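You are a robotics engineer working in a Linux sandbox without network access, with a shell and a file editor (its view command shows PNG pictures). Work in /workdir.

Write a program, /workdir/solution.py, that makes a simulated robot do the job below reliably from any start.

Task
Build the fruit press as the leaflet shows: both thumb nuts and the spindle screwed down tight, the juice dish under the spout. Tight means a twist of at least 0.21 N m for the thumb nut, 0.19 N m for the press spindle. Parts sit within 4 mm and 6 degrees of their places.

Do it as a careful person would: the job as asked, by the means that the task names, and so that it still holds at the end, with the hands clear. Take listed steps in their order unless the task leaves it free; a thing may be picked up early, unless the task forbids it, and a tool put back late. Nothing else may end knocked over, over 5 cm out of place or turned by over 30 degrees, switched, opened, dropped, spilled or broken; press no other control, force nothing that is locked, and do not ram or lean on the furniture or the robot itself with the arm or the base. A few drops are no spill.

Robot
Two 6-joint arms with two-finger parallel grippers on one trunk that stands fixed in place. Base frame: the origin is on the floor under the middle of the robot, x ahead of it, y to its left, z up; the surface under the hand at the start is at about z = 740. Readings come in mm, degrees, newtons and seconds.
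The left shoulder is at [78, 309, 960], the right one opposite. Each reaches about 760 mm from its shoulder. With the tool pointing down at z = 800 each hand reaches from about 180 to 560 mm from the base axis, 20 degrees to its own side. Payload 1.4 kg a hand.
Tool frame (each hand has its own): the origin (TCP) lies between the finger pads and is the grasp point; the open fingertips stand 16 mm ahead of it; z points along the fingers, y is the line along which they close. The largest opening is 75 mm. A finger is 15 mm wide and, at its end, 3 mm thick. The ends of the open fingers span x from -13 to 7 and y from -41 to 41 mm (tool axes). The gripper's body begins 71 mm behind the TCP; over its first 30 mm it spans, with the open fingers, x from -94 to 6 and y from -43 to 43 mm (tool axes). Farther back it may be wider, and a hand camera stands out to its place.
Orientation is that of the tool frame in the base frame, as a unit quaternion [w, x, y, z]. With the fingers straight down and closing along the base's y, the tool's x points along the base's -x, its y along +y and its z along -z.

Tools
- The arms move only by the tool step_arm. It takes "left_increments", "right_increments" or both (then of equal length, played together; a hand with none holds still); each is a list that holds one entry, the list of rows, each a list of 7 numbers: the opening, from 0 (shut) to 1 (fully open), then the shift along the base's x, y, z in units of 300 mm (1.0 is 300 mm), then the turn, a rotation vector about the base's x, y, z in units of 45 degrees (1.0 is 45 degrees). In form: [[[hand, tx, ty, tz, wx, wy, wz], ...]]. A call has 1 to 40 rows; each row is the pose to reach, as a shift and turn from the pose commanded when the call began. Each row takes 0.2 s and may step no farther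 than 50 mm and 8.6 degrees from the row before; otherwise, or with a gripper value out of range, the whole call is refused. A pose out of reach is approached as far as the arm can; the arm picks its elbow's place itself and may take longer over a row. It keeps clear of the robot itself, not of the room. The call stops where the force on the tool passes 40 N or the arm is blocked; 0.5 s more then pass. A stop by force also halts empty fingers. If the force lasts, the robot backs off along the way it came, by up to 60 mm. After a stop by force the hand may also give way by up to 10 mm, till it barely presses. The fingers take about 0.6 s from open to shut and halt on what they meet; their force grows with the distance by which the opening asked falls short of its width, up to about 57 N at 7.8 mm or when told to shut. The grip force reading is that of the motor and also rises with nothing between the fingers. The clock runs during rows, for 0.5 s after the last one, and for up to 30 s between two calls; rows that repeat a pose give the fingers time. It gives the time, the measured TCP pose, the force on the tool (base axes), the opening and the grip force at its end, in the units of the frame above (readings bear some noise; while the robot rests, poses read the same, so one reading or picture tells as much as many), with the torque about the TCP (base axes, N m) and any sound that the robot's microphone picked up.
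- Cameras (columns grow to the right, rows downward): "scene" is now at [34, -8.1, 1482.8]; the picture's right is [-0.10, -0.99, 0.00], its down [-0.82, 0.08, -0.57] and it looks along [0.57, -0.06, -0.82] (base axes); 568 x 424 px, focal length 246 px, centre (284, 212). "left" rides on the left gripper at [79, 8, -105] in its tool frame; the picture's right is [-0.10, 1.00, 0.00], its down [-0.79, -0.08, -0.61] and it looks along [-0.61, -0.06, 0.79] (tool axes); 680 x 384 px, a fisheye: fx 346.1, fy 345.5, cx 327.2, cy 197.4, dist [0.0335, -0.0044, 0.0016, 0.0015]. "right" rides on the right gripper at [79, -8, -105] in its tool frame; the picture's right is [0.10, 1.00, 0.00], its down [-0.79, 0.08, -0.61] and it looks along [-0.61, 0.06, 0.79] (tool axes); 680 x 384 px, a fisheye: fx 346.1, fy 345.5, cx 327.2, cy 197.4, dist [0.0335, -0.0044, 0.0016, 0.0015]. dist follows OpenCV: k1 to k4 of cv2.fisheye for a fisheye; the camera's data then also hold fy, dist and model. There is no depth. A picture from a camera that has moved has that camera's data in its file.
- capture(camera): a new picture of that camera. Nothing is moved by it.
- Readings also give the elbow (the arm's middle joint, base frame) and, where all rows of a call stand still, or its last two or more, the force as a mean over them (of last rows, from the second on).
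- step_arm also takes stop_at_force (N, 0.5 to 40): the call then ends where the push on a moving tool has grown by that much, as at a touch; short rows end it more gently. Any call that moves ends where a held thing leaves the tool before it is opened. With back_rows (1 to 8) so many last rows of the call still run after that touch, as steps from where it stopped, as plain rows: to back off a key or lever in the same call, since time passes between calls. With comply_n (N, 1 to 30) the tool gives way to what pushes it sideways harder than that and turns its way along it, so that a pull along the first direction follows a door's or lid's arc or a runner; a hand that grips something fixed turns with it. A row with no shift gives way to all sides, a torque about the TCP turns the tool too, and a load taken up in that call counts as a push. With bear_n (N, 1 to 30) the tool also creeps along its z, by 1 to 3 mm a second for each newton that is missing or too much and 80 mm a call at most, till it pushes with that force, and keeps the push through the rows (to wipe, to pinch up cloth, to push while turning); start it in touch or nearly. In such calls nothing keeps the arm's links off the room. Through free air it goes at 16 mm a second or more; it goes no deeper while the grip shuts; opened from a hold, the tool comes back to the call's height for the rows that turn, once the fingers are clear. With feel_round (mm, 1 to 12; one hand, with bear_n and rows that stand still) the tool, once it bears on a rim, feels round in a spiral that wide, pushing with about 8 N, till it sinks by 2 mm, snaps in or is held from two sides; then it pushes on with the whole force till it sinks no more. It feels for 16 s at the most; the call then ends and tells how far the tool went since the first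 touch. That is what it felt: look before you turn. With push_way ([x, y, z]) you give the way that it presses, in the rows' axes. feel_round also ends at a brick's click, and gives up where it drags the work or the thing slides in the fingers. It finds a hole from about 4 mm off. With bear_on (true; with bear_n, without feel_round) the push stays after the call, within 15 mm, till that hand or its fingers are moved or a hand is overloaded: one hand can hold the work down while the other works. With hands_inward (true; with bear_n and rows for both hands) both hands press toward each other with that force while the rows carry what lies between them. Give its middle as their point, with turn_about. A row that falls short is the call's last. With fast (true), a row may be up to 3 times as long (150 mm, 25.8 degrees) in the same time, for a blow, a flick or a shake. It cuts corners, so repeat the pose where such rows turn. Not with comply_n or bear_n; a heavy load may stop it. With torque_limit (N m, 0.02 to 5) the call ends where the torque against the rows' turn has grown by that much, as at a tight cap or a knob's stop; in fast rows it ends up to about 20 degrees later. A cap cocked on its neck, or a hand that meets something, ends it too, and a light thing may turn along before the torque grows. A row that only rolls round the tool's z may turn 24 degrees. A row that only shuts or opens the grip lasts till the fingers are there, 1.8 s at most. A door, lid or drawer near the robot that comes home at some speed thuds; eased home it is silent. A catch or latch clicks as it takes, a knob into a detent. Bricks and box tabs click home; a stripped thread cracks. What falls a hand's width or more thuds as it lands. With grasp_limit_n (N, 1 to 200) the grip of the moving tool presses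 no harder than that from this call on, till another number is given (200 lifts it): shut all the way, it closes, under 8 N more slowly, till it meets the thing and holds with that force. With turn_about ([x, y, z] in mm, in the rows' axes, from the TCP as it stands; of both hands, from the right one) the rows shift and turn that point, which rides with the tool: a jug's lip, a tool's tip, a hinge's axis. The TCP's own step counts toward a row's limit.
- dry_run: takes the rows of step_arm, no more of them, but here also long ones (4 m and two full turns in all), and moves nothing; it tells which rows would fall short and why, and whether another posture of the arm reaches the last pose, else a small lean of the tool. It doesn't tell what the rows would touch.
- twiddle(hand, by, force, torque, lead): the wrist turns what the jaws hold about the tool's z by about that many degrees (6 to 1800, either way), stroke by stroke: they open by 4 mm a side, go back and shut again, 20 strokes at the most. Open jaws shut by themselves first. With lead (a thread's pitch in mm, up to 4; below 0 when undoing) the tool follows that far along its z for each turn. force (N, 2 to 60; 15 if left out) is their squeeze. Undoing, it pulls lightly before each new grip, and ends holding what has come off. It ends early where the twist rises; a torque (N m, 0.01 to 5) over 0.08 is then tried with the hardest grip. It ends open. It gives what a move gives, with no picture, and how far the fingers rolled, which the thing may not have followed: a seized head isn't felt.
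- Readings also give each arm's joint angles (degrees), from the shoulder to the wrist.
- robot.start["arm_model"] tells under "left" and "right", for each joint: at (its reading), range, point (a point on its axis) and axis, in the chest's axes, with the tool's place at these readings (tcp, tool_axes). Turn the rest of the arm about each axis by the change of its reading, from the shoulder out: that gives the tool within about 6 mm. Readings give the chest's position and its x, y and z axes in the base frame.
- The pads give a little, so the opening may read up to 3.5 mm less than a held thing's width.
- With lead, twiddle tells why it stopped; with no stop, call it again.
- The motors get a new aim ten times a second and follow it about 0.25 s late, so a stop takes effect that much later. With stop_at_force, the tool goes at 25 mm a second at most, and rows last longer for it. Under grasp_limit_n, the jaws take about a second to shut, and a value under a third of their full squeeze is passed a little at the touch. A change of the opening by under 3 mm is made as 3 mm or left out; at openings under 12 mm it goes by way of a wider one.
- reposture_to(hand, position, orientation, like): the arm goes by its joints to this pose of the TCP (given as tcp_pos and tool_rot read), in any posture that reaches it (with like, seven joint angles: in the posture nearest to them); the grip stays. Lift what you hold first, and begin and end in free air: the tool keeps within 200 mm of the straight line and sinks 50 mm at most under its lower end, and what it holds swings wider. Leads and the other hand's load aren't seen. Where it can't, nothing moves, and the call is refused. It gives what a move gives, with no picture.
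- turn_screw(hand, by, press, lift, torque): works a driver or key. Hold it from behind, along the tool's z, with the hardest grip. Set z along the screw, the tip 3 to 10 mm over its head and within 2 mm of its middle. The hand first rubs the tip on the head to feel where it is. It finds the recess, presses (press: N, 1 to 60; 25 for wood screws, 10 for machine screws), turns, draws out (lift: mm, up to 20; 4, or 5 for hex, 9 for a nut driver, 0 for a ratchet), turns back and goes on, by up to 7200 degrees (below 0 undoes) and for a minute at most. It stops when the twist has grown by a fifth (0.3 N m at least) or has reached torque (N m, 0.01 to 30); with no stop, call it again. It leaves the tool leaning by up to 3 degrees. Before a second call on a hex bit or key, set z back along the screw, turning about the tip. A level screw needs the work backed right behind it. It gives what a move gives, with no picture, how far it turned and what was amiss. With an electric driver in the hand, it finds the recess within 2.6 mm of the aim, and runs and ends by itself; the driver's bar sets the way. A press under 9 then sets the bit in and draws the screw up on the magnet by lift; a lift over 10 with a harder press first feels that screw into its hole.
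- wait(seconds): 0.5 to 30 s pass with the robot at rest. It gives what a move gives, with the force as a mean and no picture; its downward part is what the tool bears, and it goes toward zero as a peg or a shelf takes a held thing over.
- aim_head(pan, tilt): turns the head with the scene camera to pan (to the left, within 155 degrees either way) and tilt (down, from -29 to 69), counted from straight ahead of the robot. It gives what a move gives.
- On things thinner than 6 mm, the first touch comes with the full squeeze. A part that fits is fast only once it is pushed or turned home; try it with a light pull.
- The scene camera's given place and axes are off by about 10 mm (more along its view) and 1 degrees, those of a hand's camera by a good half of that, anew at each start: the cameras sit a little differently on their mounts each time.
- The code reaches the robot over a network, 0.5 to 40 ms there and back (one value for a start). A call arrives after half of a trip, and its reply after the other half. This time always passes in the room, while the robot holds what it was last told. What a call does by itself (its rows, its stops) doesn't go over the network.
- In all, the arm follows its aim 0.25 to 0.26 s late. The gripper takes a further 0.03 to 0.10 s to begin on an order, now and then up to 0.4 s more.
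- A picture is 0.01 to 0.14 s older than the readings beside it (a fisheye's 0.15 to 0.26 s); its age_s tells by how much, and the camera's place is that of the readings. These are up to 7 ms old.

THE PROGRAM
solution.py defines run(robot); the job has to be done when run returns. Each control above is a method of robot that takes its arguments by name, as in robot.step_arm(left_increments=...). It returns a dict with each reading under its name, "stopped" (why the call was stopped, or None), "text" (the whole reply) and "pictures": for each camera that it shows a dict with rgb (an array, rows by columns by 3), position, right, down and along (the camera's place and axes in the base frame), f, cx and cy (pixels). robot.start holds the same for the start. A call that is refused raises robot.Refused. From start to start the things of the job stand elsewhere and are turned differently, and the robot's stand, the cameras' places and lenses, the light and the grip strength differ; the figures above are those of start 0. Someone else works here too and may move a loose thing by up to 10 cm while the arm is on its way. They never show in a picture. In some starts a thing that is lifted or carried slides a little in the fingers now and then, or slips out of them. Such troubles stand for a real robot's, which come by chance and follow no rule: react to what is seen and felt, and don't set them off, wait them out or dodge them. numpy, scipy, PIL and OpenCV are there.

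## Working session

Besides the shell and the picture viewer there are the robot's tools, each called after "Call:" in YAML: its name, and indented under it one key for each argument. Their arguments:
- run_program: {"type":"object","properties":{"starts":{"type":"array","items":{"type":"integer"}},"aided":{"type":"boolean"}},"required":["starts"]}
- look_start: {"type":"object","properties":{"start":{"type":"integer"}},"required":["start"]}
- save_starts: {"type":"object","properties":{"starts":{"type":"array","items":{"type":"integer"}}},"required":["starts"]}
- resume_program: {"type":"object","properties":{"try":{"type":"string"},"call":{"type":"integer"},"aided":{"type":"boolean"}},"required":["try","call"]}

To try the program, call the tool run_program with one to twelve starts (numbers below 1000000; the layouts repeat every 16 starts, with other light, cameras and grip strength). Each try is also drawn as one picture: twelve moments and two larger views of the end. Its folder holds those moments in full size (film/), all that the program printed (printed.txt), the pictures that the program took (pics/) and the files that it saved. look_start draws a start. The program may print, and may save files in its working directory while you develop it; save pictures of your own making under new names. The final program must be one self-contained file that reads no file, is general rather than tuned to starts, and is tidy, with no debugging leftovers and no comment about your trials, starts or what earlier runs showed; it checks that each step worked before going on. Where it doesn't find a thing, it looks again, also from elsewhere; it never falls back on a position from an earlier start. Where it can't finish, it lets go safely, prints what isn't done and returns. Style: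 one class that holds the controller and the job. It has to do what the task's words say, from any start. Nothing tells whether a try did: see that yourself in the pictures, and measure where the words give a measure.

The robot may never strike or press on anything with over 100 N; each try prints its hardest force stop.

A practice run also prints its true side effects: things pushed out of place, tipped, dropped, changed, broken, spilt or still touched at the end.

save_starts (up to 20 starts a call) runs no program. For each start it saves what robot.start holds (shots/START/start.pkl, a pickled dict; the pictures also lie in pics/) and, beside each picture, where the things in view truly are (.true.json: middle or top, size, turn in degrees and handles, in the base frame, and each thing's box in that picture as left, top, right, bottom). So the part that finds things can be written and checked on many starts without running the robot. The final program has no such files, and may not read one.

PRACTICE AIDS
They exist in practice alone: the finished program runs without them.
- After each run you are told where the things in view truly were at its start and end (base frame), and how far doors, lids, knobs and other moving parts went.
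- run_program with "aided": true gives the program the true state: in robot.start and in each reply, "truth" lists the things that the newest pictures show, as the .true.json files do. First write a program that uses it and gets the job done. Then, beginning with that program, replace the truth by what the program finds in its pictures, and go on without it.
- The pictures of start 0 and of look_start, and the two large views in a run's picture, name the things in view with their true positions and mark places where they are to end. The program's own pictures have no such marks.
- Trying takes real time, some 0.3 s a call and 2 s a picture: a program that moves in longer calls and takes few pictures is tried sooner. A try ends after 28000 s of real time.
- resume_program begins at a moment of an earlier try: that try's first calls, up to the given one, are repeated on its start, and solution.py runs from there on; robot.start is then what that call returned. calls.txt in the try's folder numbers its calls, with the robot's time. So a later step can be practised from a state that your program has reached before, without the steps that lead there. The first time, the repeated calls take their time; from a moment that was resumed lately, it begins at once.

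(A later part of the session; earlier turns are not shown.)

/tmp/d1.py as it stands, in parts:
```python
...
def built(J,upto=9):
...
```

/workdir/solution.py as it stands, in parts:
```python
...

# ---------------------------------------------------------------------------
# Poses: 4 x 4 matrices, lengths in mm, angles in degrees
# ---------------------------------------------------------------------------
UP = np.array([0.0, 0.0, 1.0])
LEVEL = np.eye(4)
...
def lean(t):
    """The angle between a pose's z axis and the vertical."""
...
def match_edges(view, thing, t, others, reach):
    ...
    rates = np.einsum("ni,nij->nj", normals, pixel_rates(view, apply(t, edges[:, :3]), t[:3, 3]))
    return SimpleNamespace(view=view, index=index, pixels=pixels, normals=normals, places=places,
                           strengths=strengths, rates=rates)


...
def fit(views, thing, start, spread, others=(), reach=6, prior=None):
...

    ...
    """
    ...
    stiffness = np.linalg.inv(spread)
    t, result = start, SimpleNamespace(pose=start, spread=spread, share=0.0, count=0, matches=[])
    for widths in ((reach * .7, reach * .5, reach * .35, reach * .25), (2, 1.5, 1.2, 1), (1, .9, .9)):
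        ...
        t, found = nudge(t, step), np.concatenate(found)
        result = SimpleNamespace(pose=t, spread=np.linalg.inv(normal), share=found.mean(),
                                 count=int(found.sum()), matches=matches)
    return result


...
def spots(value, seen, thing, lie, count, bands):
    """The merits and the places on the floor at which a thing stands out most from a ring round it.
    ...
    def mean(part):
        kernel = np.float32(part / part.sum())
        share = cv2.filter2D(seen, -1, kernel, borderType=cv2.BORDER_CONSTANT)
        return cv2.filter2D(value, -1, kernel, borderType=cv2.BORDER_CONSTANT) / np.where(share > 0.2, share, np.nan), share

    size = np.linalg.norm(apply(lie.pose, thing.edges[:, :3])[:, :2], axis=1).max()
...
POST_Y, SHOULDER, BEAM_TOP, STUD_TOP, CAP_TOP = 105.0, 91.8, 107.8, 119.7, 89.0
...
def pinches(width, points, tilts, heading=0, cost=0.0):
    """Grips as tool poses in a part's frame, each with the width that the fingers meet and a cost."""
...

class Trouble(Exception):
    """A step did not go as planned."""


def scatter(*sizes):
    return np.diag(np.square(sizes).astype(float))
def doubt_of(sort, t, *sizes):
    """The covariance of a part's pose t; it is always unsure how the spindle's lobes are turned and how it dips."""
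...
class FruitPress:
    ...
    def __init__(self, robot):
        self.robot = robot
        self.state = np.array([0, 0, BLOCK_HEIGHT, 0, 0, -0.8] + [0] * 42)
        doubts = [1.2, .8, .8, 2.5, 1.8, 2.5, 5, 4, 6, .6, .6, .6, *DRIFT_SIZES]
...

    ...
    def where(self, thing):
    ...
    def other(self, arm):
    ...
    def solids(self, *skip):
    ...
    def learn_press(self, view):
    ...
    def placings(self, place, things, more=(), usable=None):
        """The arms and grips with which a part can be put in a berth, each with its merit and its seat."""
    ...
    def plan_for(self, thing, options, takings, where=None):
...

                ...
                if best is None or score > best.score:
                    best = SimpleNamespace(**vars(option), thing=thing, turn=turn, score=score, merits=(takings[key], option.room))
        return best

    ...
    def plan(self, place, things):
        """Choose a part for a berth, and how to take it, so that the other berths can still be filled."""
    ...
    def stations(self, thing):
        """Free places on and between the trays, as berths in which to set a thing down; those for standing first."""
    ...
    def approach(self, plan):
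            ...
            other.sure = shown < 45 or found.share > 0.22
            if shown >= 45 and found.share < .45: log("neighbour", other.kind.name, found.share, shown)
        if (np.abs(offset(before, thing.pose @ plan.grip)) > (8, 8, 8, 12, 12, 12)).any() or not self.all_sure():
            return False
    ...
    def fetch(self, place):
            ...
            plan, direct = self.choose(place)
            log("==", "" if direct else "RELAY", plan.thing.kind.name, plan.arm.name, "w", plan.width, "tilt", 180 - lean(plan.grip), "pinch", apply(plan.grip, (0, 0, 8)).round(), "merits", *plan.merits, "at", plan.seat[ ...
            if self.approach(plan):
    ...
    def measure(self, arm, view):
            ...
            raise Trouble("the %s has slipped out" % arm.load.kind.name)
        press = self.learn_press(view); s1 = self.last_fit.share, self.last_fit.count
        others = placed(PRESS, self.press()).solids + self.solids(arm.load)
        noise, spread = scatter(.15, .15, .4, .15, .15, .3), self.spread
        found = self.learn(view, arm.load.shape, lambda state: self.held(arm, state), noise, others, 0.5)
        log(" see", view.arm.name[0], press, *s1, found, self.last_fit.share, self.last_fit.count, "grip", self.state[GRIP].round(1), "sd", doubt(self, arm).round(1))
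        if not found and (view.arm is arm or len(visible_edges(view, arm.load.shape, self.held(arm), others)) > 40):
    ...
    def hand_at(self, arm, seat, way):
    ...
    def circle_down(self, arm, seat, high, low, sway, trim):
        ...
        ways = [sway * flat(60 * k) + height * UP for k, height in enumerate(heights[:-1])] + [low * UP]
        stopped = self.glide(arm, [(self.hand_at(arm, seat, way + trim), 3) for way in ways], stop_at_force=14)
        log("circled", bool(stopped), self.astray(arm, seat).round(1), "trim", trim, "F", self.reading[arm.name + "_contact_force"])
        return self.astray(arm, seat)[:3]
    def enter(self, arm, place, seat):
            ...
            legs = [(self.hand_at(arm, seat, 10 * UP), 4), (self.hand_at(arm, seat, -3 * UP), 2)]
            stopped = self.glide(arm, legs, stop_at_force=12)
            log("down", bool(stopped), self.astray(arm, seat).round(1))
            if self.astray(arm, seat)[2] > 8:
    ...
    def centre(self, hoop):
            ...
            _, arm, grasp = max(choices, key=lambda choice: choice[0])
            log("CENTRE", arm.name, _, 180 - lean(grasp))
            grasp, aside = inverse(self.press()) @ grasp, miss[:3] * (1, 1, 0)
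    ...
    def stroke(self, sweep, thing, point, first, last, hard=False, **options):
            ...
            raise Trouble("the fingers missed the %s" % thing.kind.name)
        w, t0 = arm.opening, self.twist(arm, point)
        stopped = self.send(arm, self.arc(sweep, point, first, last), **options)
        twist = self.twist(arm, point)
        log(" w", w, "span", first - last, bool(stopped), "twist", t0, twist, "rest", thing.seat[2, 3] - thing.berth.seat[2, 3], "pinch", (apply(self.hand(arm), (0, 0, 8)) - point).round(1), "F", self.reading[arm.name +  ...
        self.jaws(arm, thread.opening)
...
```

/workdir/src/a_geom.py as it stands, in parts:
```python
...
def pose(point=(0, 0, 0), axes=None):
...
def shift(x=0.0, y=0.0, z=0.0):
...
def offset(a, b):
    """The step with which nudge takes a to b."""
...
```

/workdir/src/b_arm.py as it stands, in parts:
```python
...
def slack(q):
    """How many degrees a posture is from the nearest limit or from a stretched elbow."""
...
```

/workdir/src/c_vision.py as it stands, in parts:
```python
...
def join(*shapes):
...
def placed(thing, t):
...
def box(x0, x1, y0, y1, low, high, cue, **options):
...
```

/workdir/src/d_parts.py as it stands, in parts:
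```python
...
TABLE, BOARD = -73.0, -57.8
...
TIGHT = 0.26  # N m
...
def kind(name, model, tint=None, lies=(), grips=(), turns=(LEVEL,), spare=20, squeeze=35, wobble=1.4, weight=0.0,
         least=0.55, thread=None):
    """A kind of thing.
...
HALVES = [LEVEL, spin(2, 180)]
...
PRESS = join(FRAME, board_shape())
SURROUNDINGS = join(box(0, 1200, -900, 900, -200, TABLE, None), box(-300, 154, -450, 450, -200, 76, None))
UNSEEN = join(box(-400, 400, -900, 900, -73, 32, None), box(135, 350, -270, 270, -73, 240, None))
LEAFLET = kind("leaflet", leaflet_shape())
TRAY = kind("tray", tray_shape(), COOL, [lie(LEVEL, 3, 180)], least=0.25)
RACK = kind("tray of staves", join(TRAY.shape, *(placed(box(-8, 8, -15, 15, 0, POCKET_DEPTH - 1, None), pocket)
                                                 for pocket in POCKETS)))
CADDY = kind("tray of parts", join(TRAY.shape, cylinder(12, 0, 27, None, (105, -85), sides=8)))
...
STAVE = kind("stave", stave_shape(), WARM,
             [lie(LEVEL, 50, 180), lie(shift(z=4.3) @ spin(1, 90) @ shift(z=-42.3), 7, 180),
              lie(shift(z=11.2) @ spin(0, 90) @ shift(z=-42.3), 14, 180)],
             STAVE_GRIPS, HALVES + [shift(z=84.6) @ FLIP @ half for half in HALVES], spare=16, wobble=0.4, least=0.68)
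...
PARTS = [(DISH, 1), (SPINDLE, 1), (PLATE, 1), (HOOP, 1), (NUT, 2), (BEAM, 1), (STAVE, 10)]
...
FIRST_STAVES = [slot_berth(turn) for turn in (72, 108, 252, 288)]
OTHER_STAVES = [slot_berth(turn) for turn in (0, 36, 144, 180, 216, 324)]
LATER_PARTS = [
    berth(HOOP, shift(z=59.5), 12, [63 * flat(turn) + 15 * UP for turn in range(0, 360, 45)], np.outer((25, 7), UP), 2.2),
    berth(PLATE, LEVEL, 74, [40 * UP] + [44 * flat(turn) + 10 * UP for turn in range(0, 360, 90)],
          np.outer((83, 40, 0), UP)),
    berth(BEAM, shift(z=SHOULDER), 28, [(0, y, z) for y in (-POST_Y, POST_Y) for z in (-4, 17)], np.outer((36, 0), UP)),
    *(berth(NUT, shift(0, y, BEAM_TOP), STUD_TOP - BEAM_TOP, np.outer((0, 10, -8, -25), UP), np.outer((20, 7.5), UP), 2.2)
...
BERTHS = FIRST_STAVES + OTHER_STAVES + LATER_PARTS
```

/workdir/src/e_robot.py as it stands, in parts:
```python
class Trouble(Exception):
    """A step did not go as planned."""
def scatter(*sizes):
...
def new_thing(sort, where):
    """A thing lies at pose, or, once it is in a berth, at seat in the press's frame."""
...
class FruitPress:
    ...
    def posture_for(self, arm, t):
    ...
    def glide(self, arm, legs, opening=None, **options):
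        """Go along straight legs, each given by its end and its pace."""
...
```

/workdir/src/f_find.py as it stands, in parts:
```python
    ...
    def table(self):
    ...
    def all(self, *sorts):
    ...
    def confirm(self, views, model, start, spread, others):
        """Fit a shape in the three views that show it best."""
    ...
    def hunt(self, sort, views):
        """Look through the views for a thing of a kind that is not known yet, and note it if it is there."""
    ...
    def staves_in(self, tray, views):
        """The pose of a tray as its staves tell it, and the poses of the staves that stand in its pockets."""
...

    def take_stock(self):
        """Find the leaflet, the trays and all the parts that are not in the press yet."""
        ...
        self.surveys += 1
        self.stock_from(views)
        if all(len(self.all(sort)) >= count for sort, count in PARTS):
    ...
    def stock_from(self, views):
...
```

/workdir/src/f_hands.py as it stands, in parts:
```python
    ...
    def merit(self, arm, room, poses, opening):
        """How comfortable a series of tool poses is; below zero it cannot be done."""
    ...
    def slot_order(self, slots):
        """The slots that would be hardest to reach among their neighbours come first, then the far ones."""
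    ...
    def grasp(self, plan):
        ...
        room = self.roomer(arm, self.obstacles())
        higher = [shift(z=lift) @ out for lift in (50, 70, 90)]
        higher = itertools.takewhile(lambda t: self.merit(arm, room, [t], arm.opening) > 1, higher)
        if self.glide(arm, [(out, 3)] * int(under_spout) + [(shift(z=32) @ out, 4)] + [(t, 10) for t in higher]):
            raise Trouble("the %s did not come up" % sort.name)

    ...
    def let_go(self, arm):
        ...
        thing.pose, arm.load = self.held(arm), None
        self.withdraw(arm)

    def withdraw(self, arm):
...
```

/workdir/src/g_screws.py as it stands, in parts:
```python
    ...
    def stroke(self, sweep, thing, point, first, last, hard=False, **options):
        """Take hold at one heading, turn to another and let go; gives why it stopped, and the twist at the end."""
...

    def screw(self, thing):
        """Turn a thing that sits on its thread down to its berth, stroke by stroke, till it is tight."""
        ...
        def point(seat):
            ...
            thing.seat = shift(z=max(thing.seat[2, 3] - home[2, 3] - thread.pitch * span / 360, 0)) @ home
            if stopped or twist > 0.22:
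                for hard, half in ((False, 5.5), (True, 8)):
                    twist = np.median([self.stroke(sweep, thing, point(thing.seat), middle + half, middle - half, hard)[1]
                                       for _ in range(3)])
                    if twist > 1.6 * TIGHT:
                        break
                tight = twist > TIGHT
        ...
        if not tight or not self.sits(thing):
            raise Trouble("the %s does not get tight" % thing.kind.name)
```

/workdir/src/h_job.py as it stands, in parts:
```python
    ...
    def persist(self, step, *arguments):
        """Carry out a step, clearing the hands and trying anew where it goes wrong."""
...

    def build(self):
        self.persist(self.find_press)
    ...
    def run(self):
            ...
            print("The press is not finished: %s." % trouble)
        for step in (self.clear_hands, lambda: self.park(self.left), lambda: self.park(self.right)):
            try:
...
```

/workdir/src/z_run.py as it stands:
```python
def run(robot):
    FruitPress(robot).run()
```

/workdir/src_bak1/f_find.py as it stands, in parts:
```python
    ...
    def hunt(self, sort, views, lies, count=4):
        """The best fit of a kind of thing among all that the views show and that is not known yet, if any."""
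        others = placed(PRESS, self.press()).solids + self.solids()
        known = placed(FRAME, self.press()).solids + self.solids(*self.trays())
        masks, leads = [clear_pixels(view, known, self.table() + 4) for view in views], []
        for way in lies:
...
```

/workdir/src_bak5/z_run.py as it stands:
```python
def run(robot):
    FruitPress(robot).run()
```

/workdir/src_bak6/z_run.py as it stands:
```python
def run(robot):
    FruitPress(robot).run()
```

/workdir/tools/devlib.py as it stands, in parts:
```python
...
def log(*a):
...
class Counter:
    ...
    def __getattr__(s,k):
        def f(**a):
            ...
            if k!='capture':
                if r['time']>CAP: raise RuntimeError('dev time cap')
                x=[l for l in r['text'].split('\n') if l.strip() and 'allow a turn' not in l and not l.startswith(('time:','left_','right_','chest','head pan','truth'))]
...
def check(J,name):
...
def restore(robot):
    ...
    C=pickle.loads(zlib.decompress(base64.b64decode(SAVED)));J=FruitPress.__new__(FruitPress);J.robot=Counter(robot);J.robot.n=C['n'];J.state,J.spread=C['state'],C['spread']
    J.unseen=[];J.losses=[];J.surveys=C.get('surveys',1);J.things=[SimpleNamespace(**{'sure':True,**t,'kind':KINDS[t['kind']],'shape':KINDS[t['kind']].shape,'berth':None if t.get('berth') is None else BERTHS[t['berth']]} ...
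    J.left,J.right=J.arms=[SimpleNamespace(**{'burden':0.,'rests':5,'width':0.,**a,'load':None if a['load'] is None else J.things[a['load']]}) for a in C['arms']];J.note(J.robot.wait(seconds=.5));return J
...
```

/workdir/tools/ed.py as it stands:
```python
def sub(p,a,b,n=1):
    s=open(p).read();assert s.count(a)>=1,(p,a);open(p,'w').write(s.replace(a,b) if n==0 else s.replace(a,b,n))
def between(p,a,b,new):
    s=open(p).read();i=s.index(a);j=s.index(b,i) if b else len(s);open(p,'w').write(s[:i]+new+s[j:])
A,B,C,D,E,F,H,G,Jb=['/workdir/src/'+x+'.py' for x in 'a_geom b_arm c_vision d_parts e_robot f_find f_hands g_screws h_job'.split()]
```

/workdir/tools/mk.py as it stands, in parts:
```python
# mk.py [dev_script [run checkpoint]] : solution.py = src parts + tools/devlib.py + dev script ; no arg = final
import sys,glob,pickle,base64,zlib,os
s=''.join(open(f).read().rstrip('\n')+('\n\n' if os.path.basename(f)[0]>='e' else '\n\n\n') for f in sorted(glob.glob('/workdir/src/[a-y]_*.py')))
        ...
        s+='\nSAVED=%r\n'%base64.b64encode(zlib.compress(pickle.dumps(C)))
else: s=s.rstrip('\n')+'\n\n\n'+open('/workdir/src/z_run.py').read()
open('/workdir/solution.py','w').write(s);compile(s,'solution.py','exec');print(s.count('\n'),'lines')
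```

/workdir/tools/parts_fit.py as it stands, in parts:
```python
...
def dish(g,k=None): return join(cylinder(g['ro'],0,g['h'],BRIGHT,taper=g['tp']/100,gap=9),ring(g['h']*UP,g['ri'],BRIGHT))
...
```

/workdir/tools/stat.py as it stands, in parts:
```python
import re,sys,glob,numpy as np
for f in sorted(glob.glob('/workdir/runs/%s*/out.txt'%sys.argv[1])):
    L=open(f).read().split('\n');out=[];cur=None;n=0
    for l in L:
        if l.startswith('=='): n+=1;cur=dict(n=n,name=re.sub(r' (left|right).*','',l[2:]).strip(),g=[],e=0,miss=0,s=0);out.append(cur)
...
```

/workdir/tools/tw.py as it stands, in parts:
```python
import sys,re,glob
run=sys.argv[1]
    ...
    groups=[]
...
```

```bash
cd /workdir; cat > /tmp/e1.py <<'E'
exec(open('tools/ed.py').read())
# screws: a third, longer hard stroke
between(G,"            if stopped or twist > 0.22:","        self.withdraw(arm)\n        thing.seat = home",
'''            if stopped or twist > 0.22:
                twist = self.tighten(sweep, thing, point(thing.seat), middle)
                tight = twist > TIGHT
                if tight:
                    break
''')
sub(G,"    def screw(self, thing):",'''    def tighten(self, sweep, thing, point, heading):
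        """Short strokes, ever firmer till the twist is ample; gives the twist that they reach."""
        for hard, half in ((False, 5.5), (True, 8), (True, 13)):
            twist = np.median([self.stroke(sweep, thing, point, heading + half, heading - half, hard)[1]
                               for _ in range(3)])
            if twist > 1.6 * TIGHT:
                break
        return twist

    def screw(self, thing):''')
sub(G,'''            raise Trouble("the %s does not get tight" % thing.kind.name)''','''            raise Trouble("the %s does not get tight" % thing.kind.name)
        print("The %s is tight at %.2f N m." % (thing.kind.name, twist))''')
# lift
between(H,"        higher = [shift(z=lift) @ out","            raise Trouble(\"the %s did not come up\"",
'''        legs = [(out, 3)] * int(under_spout)
        for lift in (16, 24, 32, 50, 70, 90):
            t = shift(z=lift) @ out
            if slack(self.posture_for(arm, t)) < -2 or (lift > 32 and self.merit(arm, room, [t], arm.opening) <= 1):
                break
            legs.append((t, 4 if lift <= 32 else 10))
        if self.glide(arm, legs):
''')
# leaflet, stock
between(F,"        self.stock_from(views)",None,'''        self.things = [thing for thing in self.things if thing.seat is not None or thing.kind is LEAFLET]
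        self.find_leaflet(views)
        self.find_trays(views)
        for sort, count in PARTS:
            while len(self.all(sort)) < count and self.hunt(sort, views):
                pass
        self.unseen = [] if self.all(LEAFLET) else placed(BEHIND_PRESS, shift(*self.state[:3])).solids
        if all(len(self.all(sort)) >= count for sort, count in PARTS):
            self.losses = []
''')
sub(F,"    def take_stock(self):",'''    def find_leaflet(self, views):
        """Look for the leaflet behind the press, where the arms keep out till it is found."""
        if not self.all(LEAFLET):
            start, press = shift(self.state[0] + 140, self.state[1], self.table()), placed(PRESS, self.press()).solids
            found = self.confirm(views, LEAFLET.shape, start, scatter(15, 30, 1, .3, .7, 3), press)
            log("leaflet", found.share, offset(start, found.pose))
            if found.share > 0.45:
                self.things.append(new_thing(LEAFLET, found.pose))

    def find_trays(self, views):
        """Find both trays, and the staves that stand in the pockets of one of them."""
        if not (self.hunt(TRAY, views) and self.hunt(TRAY, views)):
            raise Trouble("a tray is not to be seen")
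        trays = sorted(self.trays(), key=lambda tray: -tray.pose[1, 3])
        for tray in trays:
            tray.pose, tray.kind, tray.shape = tray.pose @ HALVES[int(tray.pose[0, 0] < 0)], CADDY, CADDY.shape
        log("pockets")
        rack, place, staves = max(((tray, *self.staves_in(tray, views)) for tray in trays), key=lambda t: len(t[2]))
        rack.pose, rack.kind, rack.shape = place if staves else rack.pose, RACK, RACK.shape
        self.things += [new_thing(STAVE, stave) for stave in staves]

    def take_stock(self):''')
sub(D,"UNSEEN = join(box(-400, 400, -900, 900, -73, 32, None), box(135, 350, -270, 270, -73, 240, None))",
"BEHIND_PRESS = box(135, 350, -270, 270, TABLE, 240, None)\nUNSEEN = join(box(-400, 400, -900, 900, TABLE, 32, None), BEHIND_PRESS)")
# job
between(Jb,"    def build(self):","        for step in (self.clear_hands",'''    def build(self, undone):
        """Fill the berths in the leaflet's order, striking each off the list of those undone."""
        self.persist(self.find_press)
        self.persist(self.take_stock)
        check(self, "stock")
        for group in (FIRST_STAVES, OTHER_STAVES, LATER_PARTS):
            for place in group if group is LATER_PARTS else self.slot_order(group):
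                self.persist(self.install, place)
                undone[:] = [other for other in undone if other is not place]
                check(self, "s%d" % len([t for t in self.things if t.berth]))

    def run(self):
        undone = list(BERTHS)
        try:
            self.build(undone)
            print("The fruit press is built.")
        except Trouble as trouble:
            print("Giving up, as %s. Not done: %s." % (trouble, ", ".join(place.kind.name for place in undone)))
''')
E
python /tmp/e1.py; cat > dev/nut43.py <<'E'
@guarded
def run(robot):
    J=restore(robot)
    J.persist(J.install,LATER_PARTS[3]);log('END',J.reading['time'])
E
python tools/mk.py dev/nut43.py 043_start43 s13
```

```text
resume 043_start43 call 491
2201 lines
```

Call:
resume_program:
  try: "043_start43"
  call: 491

```text
start 43: the program ran to its end; ended at 1244 s after 139 calls; force stops 0; side effects: none; picture: runs/044_start43/film.png
truly, at the start (base frame, mm): press base middle [482.0, -36.0, 836.0], turned -90.0 degrees; beech stave middle [568.0, 367.0, 787.0], turned -86.0 degrees; beech stave middle [572.0, 317.0, 787.0], turned -86.0 degrees; beech stave middle [575.0, 267.0, 787.0], turned -86.0 degrees; beech stave middle [579.0, 217.0, 787.0], turned -86.0 degrees; beech stave middle [583.0, 167.0, 787.0], turned -86.0 degrees; beech stave middle [503.0, 362.0, 787.0], turned -86.0 degrees; beech stave middle [507.0, 312.0, 787.0], turned -86.0 degrees; beech stave middle [511.0, 262.0, 787.0], turned -86.0 degrees; beech stave middle [514.0, 212.0, 787.0], turned -86.0 degrees; beech stave middle [518.0, 162.0, 787.0], turned -86.0 degrees; steel hoop middle [425.0, 191.0, 752.0], turned 99.0 degrees; pressing plate middle [539.0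, -258.0, 789.0], turned -90.0 degrees; cross beam middle [343.0, -326.0, 753.0], turned -90.0 degrees; juice dish middle [443.0, 345.0, 761.0], turned -54.0 degrees; thumb nut middle [414.0, -238.0, 754.0], turned -38.0 degrees
truly, at the end (base frame, mm): press base middle [482.0, -36.0, 836.0], turned -90.0 degrees; beech stave middle [476.0, -6.0, 842.0], turned -126.0 degrees; beech stave middle [557.0, -65.0, 842.0], turned -126.0 degrees; beech stave middle [532.0, -83.0, 842.0], turned -162.0 degrees; beech stave middle [567.0, -36.0, 842.0], turned -91.0 degrees; beech stave middle [467.0, -36.0, 842.0], turned -90.0 degrees; beech stave middle [557.0, -7.0, 842.0], turned 126.0 degrees; beech stave middle [477.0, -65.0, 842.0], turned -54.0 degrees; beech stave middle [502.0, 12.0, 842.0], turned 18.0 degrees; beech stave middle [502.0, -84.0, 842.0], turned -18.0 degrees; beech stave middle [532.0, 12.0, 842.0], turned -18.0 degrees; steel hoop middle [516.0, -37.0, 880.0], turned 114.0 degrees; pressing plate middle [515.0, -35.0, 858.0], turned -84.0 degrees; cross beam middle [517.0, -36.0, 913.0], turned -90.0 degrees; juice dish middle [443.0, 345.0, 761.0], turned -54.0 degrees; thumb nut middle [517.0, -141.0, 930.0], turned -60.0 degrees
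The thumb nut is tight at 0.52 N m.
```

```bash
cd /workdir; python tools/tw.py 044; grep -c . runs/044_start43/out.txt; grep -E "TROUBLE|Trace|grasp" runs/044_start43/out.txt | cut -c1-120; grep -n "log(\|keep(\|check(\|LOGF\|last_fit\|doubt(self\|merits" src/*.py | wc -l; awk 'length>120 {print FILENAME": "FNR": "length}' src/*.py | wc -l
```

```text
start43 0.33 0.35 0.30 0.53h 0.47h 0.52h
47
grasp [-1.   0.  -0.7  0.   0.  -0. ] w 28.90
48
21
```

```bash
cd /workdir; cat > /tmp/e2.py <<'E'
exec(open('tools/ed.py').read())
import re
sub(E,'class Trouble(Exception):\n    """A step did not go as planned."""\n\n\n','''# ---------------------------------------------------------------------------
# The controller and the job. A step that does not go as planned raises RuntimeError.
# ---------------------------------------------------------------------------
''')
for p in (E,F,H,G,Jb): sub(p,'Trouble','RuntimeError',0)
sub('tools/devlib.py',"raise RuntimeError('dev time cap')","raise TimeoutError('dev time cap')")
sub(H,"        press = self.learn_press(view); s1 = self.last_fit.share, self.last_fit.count\n","        press = self.learn_press(view)\n        log(' press', self.last_fit.share, self.last_fit.count)\n")
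sub(H,'press, *s1, found,','press, found,')
sub(H,"turn=turn, score=score, merits=(takings[key], option.room))","turn=turn, score=score)")
sub(H,'"merits", *plan.merits, ','"room", plan.room, ')
sub(H,'            if shown >= 45 and found.share < .45: log("neighbour", other.kind.name, found.share, shown)\n','')
sub(H,'log("CENTRE", arm.name, _, 180','log("CENTRE", arm.name, 180')
sub(H,'''            stopped = self.glide(arm, legs, stop_at_force=12)
            log("down", bool(stopped), ''','''            self.glide(arm, legs, stop_at_force=12)
            log("down", ''')
sub(H,'''        stopped = self.glide(arm, [(self.hand_at(arm, seat, way + trim), 3) for way in ways], stop_at_force=14)
        log("circled", bool(stopped), ''','''        self.glide(arm, [(self.hand_at(arm, seat, way + trim), 3) for way in ways], stop_at_force=14)
        log("circled", ''')
sub(G,"        w, t0 = arm.opening, self.twist(arm, point)\n","")
sub(G,'log(" w", w, "span", first - last, bool(stopped), "twist", t0, twist,','log(" w", arm.opening, "span", first - last, bool(stopped), "twist", 0.0, twist,')
s=open('tools/mk.py').read()
s=s.replace("else: s=s.rstrip","""else:
    import re
    s=''.join(l for l in s.splitlines(True) if not re.match(r'\\s*(log\\(|keep\\(|check\\(|for view in views: keep\\(|LOGF)',l)).replace('self.last_fit = ','')
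    s=s.rstrip""")
open('tools/mk.py','w').write(s)
E
python /tmp/e2.py; python tools/mk.py; grep -n "log(\|keep(\|check(\|LOGF\|last_fit\|doubt(self" solution.py | grep -v np.log; awk 'length>120 {print FNR": "$0}' solution.py; python -m pyflakes solution.py 2>&1 | head
```

```text
2070 lines
630:         return cv2.filter2D(value, -1, kernel, borderType=cv2.BORDER_CONSTANT) / np.where(share > 0.2, share, np.nan), share
770:     return SimpleNamespace(name=name, shape=model, sought=model, tint=tint, lies=lies, grips=grips, turns=turns, seatings=seatings,
797: STAVE_GRIPS += pinches(23, [(6.8, 0, 74)], range(-80, -39, 10), cost=6) + pinches(9, [(-3, 0, 42)], (60, 90, 120), 90, 6)
847:     berth(HOOP, shift(z=59.5), 12, [63 * flat(turn) + 15 * UP for turn in range(0, 360, 45)], np.outer((25, 7), UP), 2.2),
851:     *(berth(NUT, shift(0, y, BEAM_TOP), STUD_TOP - BEAM_TOP, np.outer((0, 10, -8, -25), UP), np.outer((20, 7.5), UP), 2.2)
1155:             return (here[2] > min(high, *(tools[:, 2] + 0.4 * away - 15)) and slack(q) > min(slack(start), slack(goal), 6) - 1
1329:             leads += [(merit, place, way) for merit, place in spots(value, seen, sort.shape, way, 4 if sort is not STAVE else 6, bands)]
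1361:         others, spread = placed(PRESS, self.press()).solids + self.solids(), doubt_of(sort, guess.pose, 3, 3, 2, 2, 2, 3)
1568:         goals.append([option for station in uprights[::1 + len(uprights) // 6] for option in self.placings(station, [thing])])
1839:         for station in sorted(self.stations(thing), key=lambda s: lean(s.seat) + np.linalg.norm((s.seat - origin)[:2, 3]) / 10):
1860:             return miss is not None and np.linalg.norm(miss[:2]) < reach and abs(miss[2]) < 5 and max(abs(miss[3:5])) < 6
1883:                 choices += [(self.merit(arm, room, self.way_in(t), 36) - 0.02 * (180 - lean(t)), arm, t) for t in grasps]
1903:             free = [self.merit(arm, room, [pinch(p, heading, tilt) for p in points], opening) > 1 for heading in headings]
python3.13: No module named pyflakes
```

```bash
cd /workdir; cat > /tmp/e3.py <<'E'
exec(open('tools/ed.py').read())
sub(C,'''        share = cv2.filter2D(seen, -1, kernel, borderType=cv2.BORDER_CONSTANT)
        return cv2.filter2D(value, -1, kernel, borderType=cv2.BORDER_CONSTANT) / np.where(share > 0.2, share, np.nan), share
''','''        total, share = (cv2.filter2D(image, -1, kernel, borderType=cv2.BORDER_CONSTANT) for image in (value, seen))
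        return total / np.where(share > 0.2, share, np.nan), share
''')
sub(D,'''grips=grips, turns=turns, seatings=seatings,
                           spare=spare, squeeze=squeeze, wobble=wobble, weight=weight, least=least, thread=thread)''','''grips=grips, turns=turns,
                           seatings=seatings, spare=spare, squeeze=squeeze, wobble=wobble, weight=weight,
                           least=least, thread=thread)''')
sub(D,"cost=6) + pinches(9, [(-3, 0, 42)], (60, 90, 120), 90, 6)","cost=6)\nSTAVE_GRIPS += pinches(9, [(-3, 0, 42)], (60, 90, 120), 90, cost=6)")
sub(D,"for turn in range(0, 360, 45)], np.outer((25, 7), UP), 2.2),","for turn in range(0, 360, 45)],\n          np.outer((25, 7), UP), 2.2),")
sub(D,''' np.outer((20, 7.5), UP), 2.2)
      for y in (-POST_Y, POST_Y)),''','''
            np.outer((20, 7.5), UP), 2.2) for y in (-POST_Y, POST_Y)),''')
sub(E,'''            return (here[2] > min(high, *(tools[:, 2] + 0.4 * away - 15)) and slack(q) > min(slack(start), slack(goal), 6) - 1
''','''            return (here[2] > min(high, *(tools[:, 2] + 0.4 * away - 15))
                    and slack(q) > min(slack(start), slack(goal), 6) - 1
''')
sub(F,'''            leads += [(merit, place, way) for merit, place in spots(value, seen, sort.shape, way, 4 if sort is not STAVE else 6, bands)]
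''','''            found = spots(value, seen, sort.shape, way, 6 if sort is STAVE else 4, bands)
            leads += [(merit, place, way) for merit, place in found]
''')
sub(F,'''        others, spread = placed(PRESS, self.press()).solids + self.solids(), doubt_of(sort, guess.pose, 3, 3, 2, 2, 2, 3)
''','''        others = placed(PRESS, self.press()).solids + self.solids()
        spread = doubt_of(sort, guess.pose, 3, 3, 2, 2, 2, 3)
''')
sub(H,'''        goals.append([option for station in uprights[::1 + len(uprights) // 6] for option in self.placings(station, [thing])])
''','''        uprights = uprights[::1 + len(uprights) // 6]
        goals.append([option for station in uprights for option in self.placings(station, [thing])])
''')
sub(H,'''        for station in sorted(self.stations(thing), key=lambda s: lean(s.seat) + np.linalg.norm((s.seat - origin)[:2, 3]) / 10):
''','''        for station in sorted(self.stations(thing),
                              key=lambda s: lean(s.seat) + np.linalg.norm((s.seat - origin)[:2, 3]) / 10):
''')
sub(H,'''            return miss is not None and np.linalg.norm(miss[:2]) < reach and abs(miss[2]) < 5 and max(abs(miss[3:5])) < 6
''','''            return miss is not None and np.linalg.norm(miss[:2]) < reach and (np.abs(miss[2:5]) < (5, 6, 6)).all()
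''')
sub(H,'''(180 - lean(t)), arm, t) for t in grasps]''','''(180 - lean(t)), arm, t)
                            for t in grasps]''')
sub(G,'''opening) > 1 for heading in headings]''','''opening) > 1
                    for heading in headings]''')
E
python /tmp/e3.py; python tools/mk.py; awk 'length>120 {print FNR": "$0}' solution.py
cat > tools/unused.py <<'E'
import ast,re,builtins
src=open('/workdir/solution.py').read();T=ast.parse(src)
loads={n.id for n in ast.walk(T) if isinstance(n,ast.Name) and isinstance(n.ctx,ast.Load)}
attrs={n.attr for n in ast.walk(T) if isinstance(n,ast.Attribute) and isinstance(n.ctx,ast.Load)}
for n in T.body:
    if isinstance(n,ast.FunctionDef) and n.name not in loads: print('unused fn',n.name)
    if isinstance(n,ast.Assign):
        for m in ast.walk(n):
            if isinstance(m,ast.Name) and isinstance(m.ctx,ast.Store) and m.id not in loads: print('unused const',m.id)
    if isinstance(n,(ast.Import,ast.ImportFrom)):
        for a in n.names:
            if (a.asname or a.name) not in loads: print('unused import',a.name)
    if isinstance(n,ast.ClassDef):
        for f in n.body:
            if isinstance(f,ast.FunctionDef) and f.name not in attrs: print('unused method',f.name)
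stores={n.id for n in ast.walk(T) if isinstance(n,ast.Name) and isinstance(n.ctx,ast.Store)}|{n.name for n in ast.walk(T) if isinstance(n,(ast.FunctionDef,ast.ClassDef,ast.ExceptHandler))}|{a.arg for a in ast.walk(T) if isinstance(a,ast.arg)}|{a.asname or a.name for n in ast.walk(T) if isinstance(n,(ast.Import,ast.ImportFrom)) for a in n.names}
print('undefined',loads-stores-set(dir(builtins)))
for f in ast.walk(T):
    if isinstance(f,ast.FunctionDef):
        L={n.id for n in ast.walk(f) if isinstance(n,ast.Name) and isinstance(n.ctx,ast.Load)}
        S={n.id for n in ast.walk(f) if isinstance(n,ast.Name) and isinstance(n.ctx,ast.Store)}|{a.arg for a in f.args.args}
        if S-L-{'_','self'}: print('unused local',f.name,S-L-{'_','self'})
for n in ast.walk(T):
    if isinstance(n,ast.Call) and getattr(n.func,'id','')=='SimpleNamespace':
        for k in n.keywords:
            if k.arg and k.arg not in attrs: print('unused field',k.arg,n.lineno)
E
python tools/unused.py; grep -n "#" solution.py | grep -v "# ---" | cut -c1-130
```

```text
2080 lines
unused method __init__
undefined set()
unused field view 464
unused field index 464
unused field pixels 464
unused field normals 464
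unused field matches 483
unused field matches 500
14:# Poses: 4 x 4 matrices, lengths in mm, angles in degrees
101:# The arms: kinematics, and their bulk as balls (x, y, z, radius)
106:JOINT_GIVE = np.array([0.716, 0.716, 0.716, 5.7, 5.7, 5.7])  # degrees per N m
210:# Shapes: edge samples for matching, convex solids for hiding and for clearance
338:# Pictures: projection and the fitting of shapes to edges
572:# The table from above: where to start fitting
651:# The things. The press has its origin in the middle of the slotted block's top, with x
652:# pointing away from the spout. The spindle has it in the middle of its knob, every other
653:# part in the middle of its underside.
659:TIGHT = 0.26  # N m
804:# Any rim or edge of the table looks like a stave's sides, so its ends count threefold in a search.
864:# The controller and the job. A step that does not go as planned raises RuntimeError.
913:    # -- readings and calibration -------------------------------------------------------------
1029:    # -- moving ---------------------------------------------------------------------------------
1216:    # -- looking --------------------------------------------------------------------------------
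1254:    # -- finding the press ------------------------------------------------------------------------
1293:    # -- finding the parts ------------------------------------------------------------------------
1455:    # -- planning a grasp -------------------------------------------------------------------------
1583:    # -- taking -----------------------------------------------------------------------------------
1719:    # -- placing ----------------------------------------------------------------------------------
1906:    # -- screwing ---------------------------------------------------------------------------------
1987:    # -- the job ----------------------------------------------------------------------------------
```

```bash
cd /workdir; cat > /tmp/e4.py <<'E'
exec(open('tools/ed.py').read())
s=open(A).read()
open(A,'w').write('''"""Builds the fruit press: staves, hoop, pressing plate, cross beam, thumb nuts, spindle and juice dish.

Every thing is found by fitting a model of its edges to pictures. The press serves to calibrate the arms,
each part is lined up under the cameras of both hands, and it is seen to sit before the next is fetched.
"""
'''+s)
sub(C,'''    return SimpleNamespace(view=view, index=index, pixels=pixels, normals=normals, places=places,
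                           strengths=strengths, rates=rates)''','''    return SimpleNamespace(places=places, strengths=strengths, rates=rates)''')
sub(C,", count=0, matches=[])",", count=0)")
sub(C,'''share=found.mean(),
                                 count=int(found.sum()), matches=matches)''','''share=found.mean(), count=int(found.sum()))''')
sub(E,"        self.robot = robot\n","        self.robot, self.troubles = robot, (RuntimeError, np.linalg.LinAlgError, robot.Refused)\n")
sub(Jb,"except (RuntimeError, self.robot.Refused) as trouble","except self.troubles as trouble",0)
sub(Jb,"except RuntimeError as trouble","except self.troubles as trouble",0)
sub(Jb,"                    raise RuntimeError(trouble)\n","                    raise\n")
sub('tools/devlib.py',"J.unseen=[];","J.troubles=(RuntimeError,robot.Refused);J.unseen=[];")
E
python /tmp/e4.py; python tools/mk.py; python tools/unused.py; awk 'length>120 {print FNR": "$0}' solution.py; sed -n '205,214p;648,654p;858,872p' solution.py | cut -c1-100; sed -n '1908,$p' solution.py | sed -n '30,200p'
```

```text
2083 lines
unused method __init__
undefined set()
    return (moved_balls(gripper, hand), np.vstack([moved_balls(WRIST_BALLS, wrist), moved_balls(FORE
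            string((65, 300 * side, 940, 60), (*fore[:3, 3], 50), 6))


def apart(a, b):
    return (cdist(a[:, :3], b[:, :3]) - a[:, 3:] - b[:, 3]).min()



# ---------------------------------------------------------------------------
        found.append((best[top], shift(*GRID[top]) @ spin(2, yaws[top])))
        best[np.linalg.norm(GRID - GRID[top], axis=2) < np.clip(0.7 * size, 22, 150)] = 0
    return found


# ---------------------------------------------------------------------------
# The things. The press has its origin in the middle of the slotted block's top, with x
            np.outer((20, 7.5), UP), 2.2) for y in (-POST_Y, POST_Y)),
    berth(SPINDLE, shift(z=CAP_TOP + SPINDLE_LENGTH), BEAM_TOP - CAP_TOP, np.outer((-20, -60, -73, -
          np.outer((27, 14.7), UP), 2.0),
    berth(DISH, shift(-107, 0, BOARD), 0, [28 * flat(turn) + 32 * UP for turn in range(0, 360, 90)],
          [(-18, 0, 25), (-18, 0, 3), (0, 0, 2)])]
BERTHS = FIRST_STAVES + OTHER_STAVES + LATER_PARTS


# ---------------------------------------------------------------------------
# The controller and the job. A step that does not go as planned raises RuntimeError.
# ---------------------------------------------------------------------------
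def scatter(*sizes):
    return np.diag(np.square(sizes).astype(float))


        here = first + wrap(bearing(self.hand(arm)[:, 1]) - 90 - first + 90) - 90
        blocked = self.send(arm, self.arc(sweep, point, here, first), thread.opening)
        self.jaws(arm, 0, grasp_limit_n=thread.squeeze * (1.4 if hard else 1))
        if blocked or abs(arm.opening - thread.width + 2) > 6:
            raise RuntimeError("the fingers missed the %s" % thing.kind.name)
        stopped = self.send(arm, self.arc(sweep, point, first, last), **options)
        twist = self.twist(arm, point)
        self.jaws(arm, thread.opening)
        return stopped, twist

    def tighten(self, sweep, thing, point, heading):
        """Short strokes, ever firmer till the twist is ample; gives the twist that they reach."""
        for hard, half in ((False, 5.5), (True, 8), (True, 13)):
            twist = np.median([self.stroke(sweep, thing, point, heading + half, heading - half, hard)[1]
                               for _ in range(3)])
            if twist > 1.6 * TIGHT:
                break
        return twist

    def screw(self, thing):
        """Turn a thing that sits on its thread down to its berth, stroke by stroke, till it is tight."""
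        thread, home = thing.kind.thread, thing.berth.seat

        def point(seat):
            return apply(self.press() @ seat, (0, 0, thread.height))

        sweep = max((self.sweep(arm, thing, [point(thing.seat), point(home)], thread.opening) for arm in self.arms),
                    key=lambda s: s.score)
        if not sweep.score:
            raise RuntimeError("no room to turn the %s" % thing.kind.name)
        arm, middle, span = sweep.arm, (sweep.first + sweep.last) / 2, min(sweep.first - sweep.last, 180)
        self.park(self.other(arm))
        self.go(arm, self.way_in(pinch(point(thing.seat), middle, sweep.tilt))[0], thread.opening)
        self.learn_press(self.look(arm))
        way = self.way_in(pinch(point(thing.seat), middle, sweep.tilt))
        if self.glide(arm, list(zip(way[1:], (6, 4, 2))), stop_at_force=18):
            raise RuntimeError("the hand met something on its way to the %s" % thing.kind.name)
        tight = False
        for _ in range(int((thread.rest / thread.pitch + 3) * 360 / span)):
            stopped, twist = self.stroke(sweep, thing, point(thing.seat), middle + span / 2, middle - span / 2,
                                         torque_limit=0.4)
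            thing.seat = shift(z=max(thing.seat[2, 3] - home[2, 3] - thread.pitch * span / 360, 0)) @ home
            if stopped or twist > 0.22:
                twist = self.tighten(sweep, thing, point(thing.seat), middle)
                tight = twist > TIGHT
                if tight:
                    break
        self.withdraw(arm)
        thing.seat = home
        if not tight or not self.sits(thing):
            raise RuntimeError("the %s does not get tight" % thing.kind.name)
        print("The %s is tight at %.2f N m." % (thing.kind.name, twist))

    # -- the job ----------------------------------------------------------------------------------
    def occupant(self, place):
        return next((thing for thing in self.things if thing.berth is place), None)

    def open_berths(self, sort):
        return [place for place in BERTHS if place.kind is sort and self.occupant(place) is None]

    def adopt(self, thing, place, seat):
        """Count a thing that was let go over a berth as part of the press if it is seen to sit there."""
        thing.seat = shift(z=place.kind.thread.rest) @ seat if place.kind.thread else seat
        thing.sure = self.sits(thing)
        thing.berth, thing.seat = (place, thing.seat) if thing.sure else (None, None)
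        return thing.sure

    def put_in(self, place):
        plan = self.fetch(place)
        if plan is None:
            self.things.append(new_thing(place.kind, self.press() @ place.seat))
            if not self.adopt(self.things[-1], place, place.seat):
                self.things.pop()
                raise RuntimeError("no %s is to be seen" % place.kind.name)
            return
        arm, thing = plan.arm, plan.thing
        self.glance(arm)
        room = self.roomer(arm, self.obstacles(), alone=True)
        merit, seat = self.placing(arm, room, place, inverse(self.grip(arm)), plan.width)
        seat = seat if merit > 0 and place.kind is not STAVE else plan.seat
        try:
            (self.slide_in if place.kind is DISH else self.enter)(arm, place, seat)
        except RuntimeError:
            if self.holds(arm) or np.linalg.norm(self.astray(arm, seat)[:2]) > 15:
                raise
        self.let_go(arm)
        if not self.adopt(thing, place, seat):
            raise RuntimeError("the %s does not sit in its place" % place.kind.name)

    def clear_hands(self):
        """Get both hands empty and into free air."""
        for arm in self.arms:
            if self.holds(arm):
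                self.put_away(arm)
            elif arm.load is not None or arm.asked == 0:
                if arm.load is not None:
                    arm.load.pose, arm.load, arm.burden = self.held(arm), None, 0.0
                self.jaws(arm, arm.opening + 12)
                self.withdraw(arm)
            elif self.roomer(arm, self.obstacles())(self.posture(arm), arm.opening) < 10:
                self.withdraw(arm)

    def persist(self, step, *arguments):
        """Carry out a step, clearing the hands and trying anew where it goes wrong."""
        for left in range(5, -1, -1):
            try:
                if left < 5:
                    self.clear_hands()
                return step(*arguments)
            except self.troubles as trouble:
                if not left:
                    raise
                print("Trying again: %s." % trouble)

    def install(self, place):
        if self.occupant(place) is None:
            self.put_in(place)
        if place.kind.thread:
            self.screw(self.occupant(place))
        if place.kind is HOOP or place.kind is PLATE:
            self.centre(self.all(HOOP)[0])

    def build(self, undone):
        """Fill the berths in the leaflet's order, striking each off the list of those undone."""
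        self.persist(self.find_press)
        self.persist(self.take_stock)
        for group in (FIRST_STAVES, OTHER_STAVES, LATER_PARTS):
            for place in group if group is LATER_PARTS else self.slot_order(group):
                self.persist(self.install, place)
                undone[:] = [other for other in undone if other is not place]

    def run(self):
        undone = list(BERTHS)
        try:
            self.build(undone)
            print("The fruit press is built.")
        except self.troubles as trouble:
            print("Giving up, as %s. Not done: %s." % (trouble, ", ".join(place.kind.name for place in undone)))
        for step in (self.clear_hands, lambda: self.park(self.left), lambda: self.park(self.right)):
            try:
                step()
            except self.troubles as trouble:
                print("A hand could not be cleared: %s." % trouble)


def run(robot):
    FruitPress(robot).run()
```

```bash
cd /workdir; sed -i '1{/^$/d}' src/c_vision.py; python tools/mk.py; python - <<'E'
s=open('/workdir/solution.py').read()
print('\n\n\n\n' in s, s.count('class '), 'open(' in s, 'pickle' in s)
import importlib.util,time
t=time.time();spec=importlib.util.spec_from_file_location('s','/workdir/solution.py');m=importlib.util.module_from_spec(spec);spec.loader.exec_module(m);print('import',round(time.time()-t,1),len(m.BERTHS),len(m.STAVE.grips))
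E
cp solution.py dev/final_045.py; df -h /workdir | tail -1; du -sh runs
```

```text
2082 lines
False 1 False False
import 0.6 17 106
/dev/vda        252G   14G   68G  18% /
12G	runs
```

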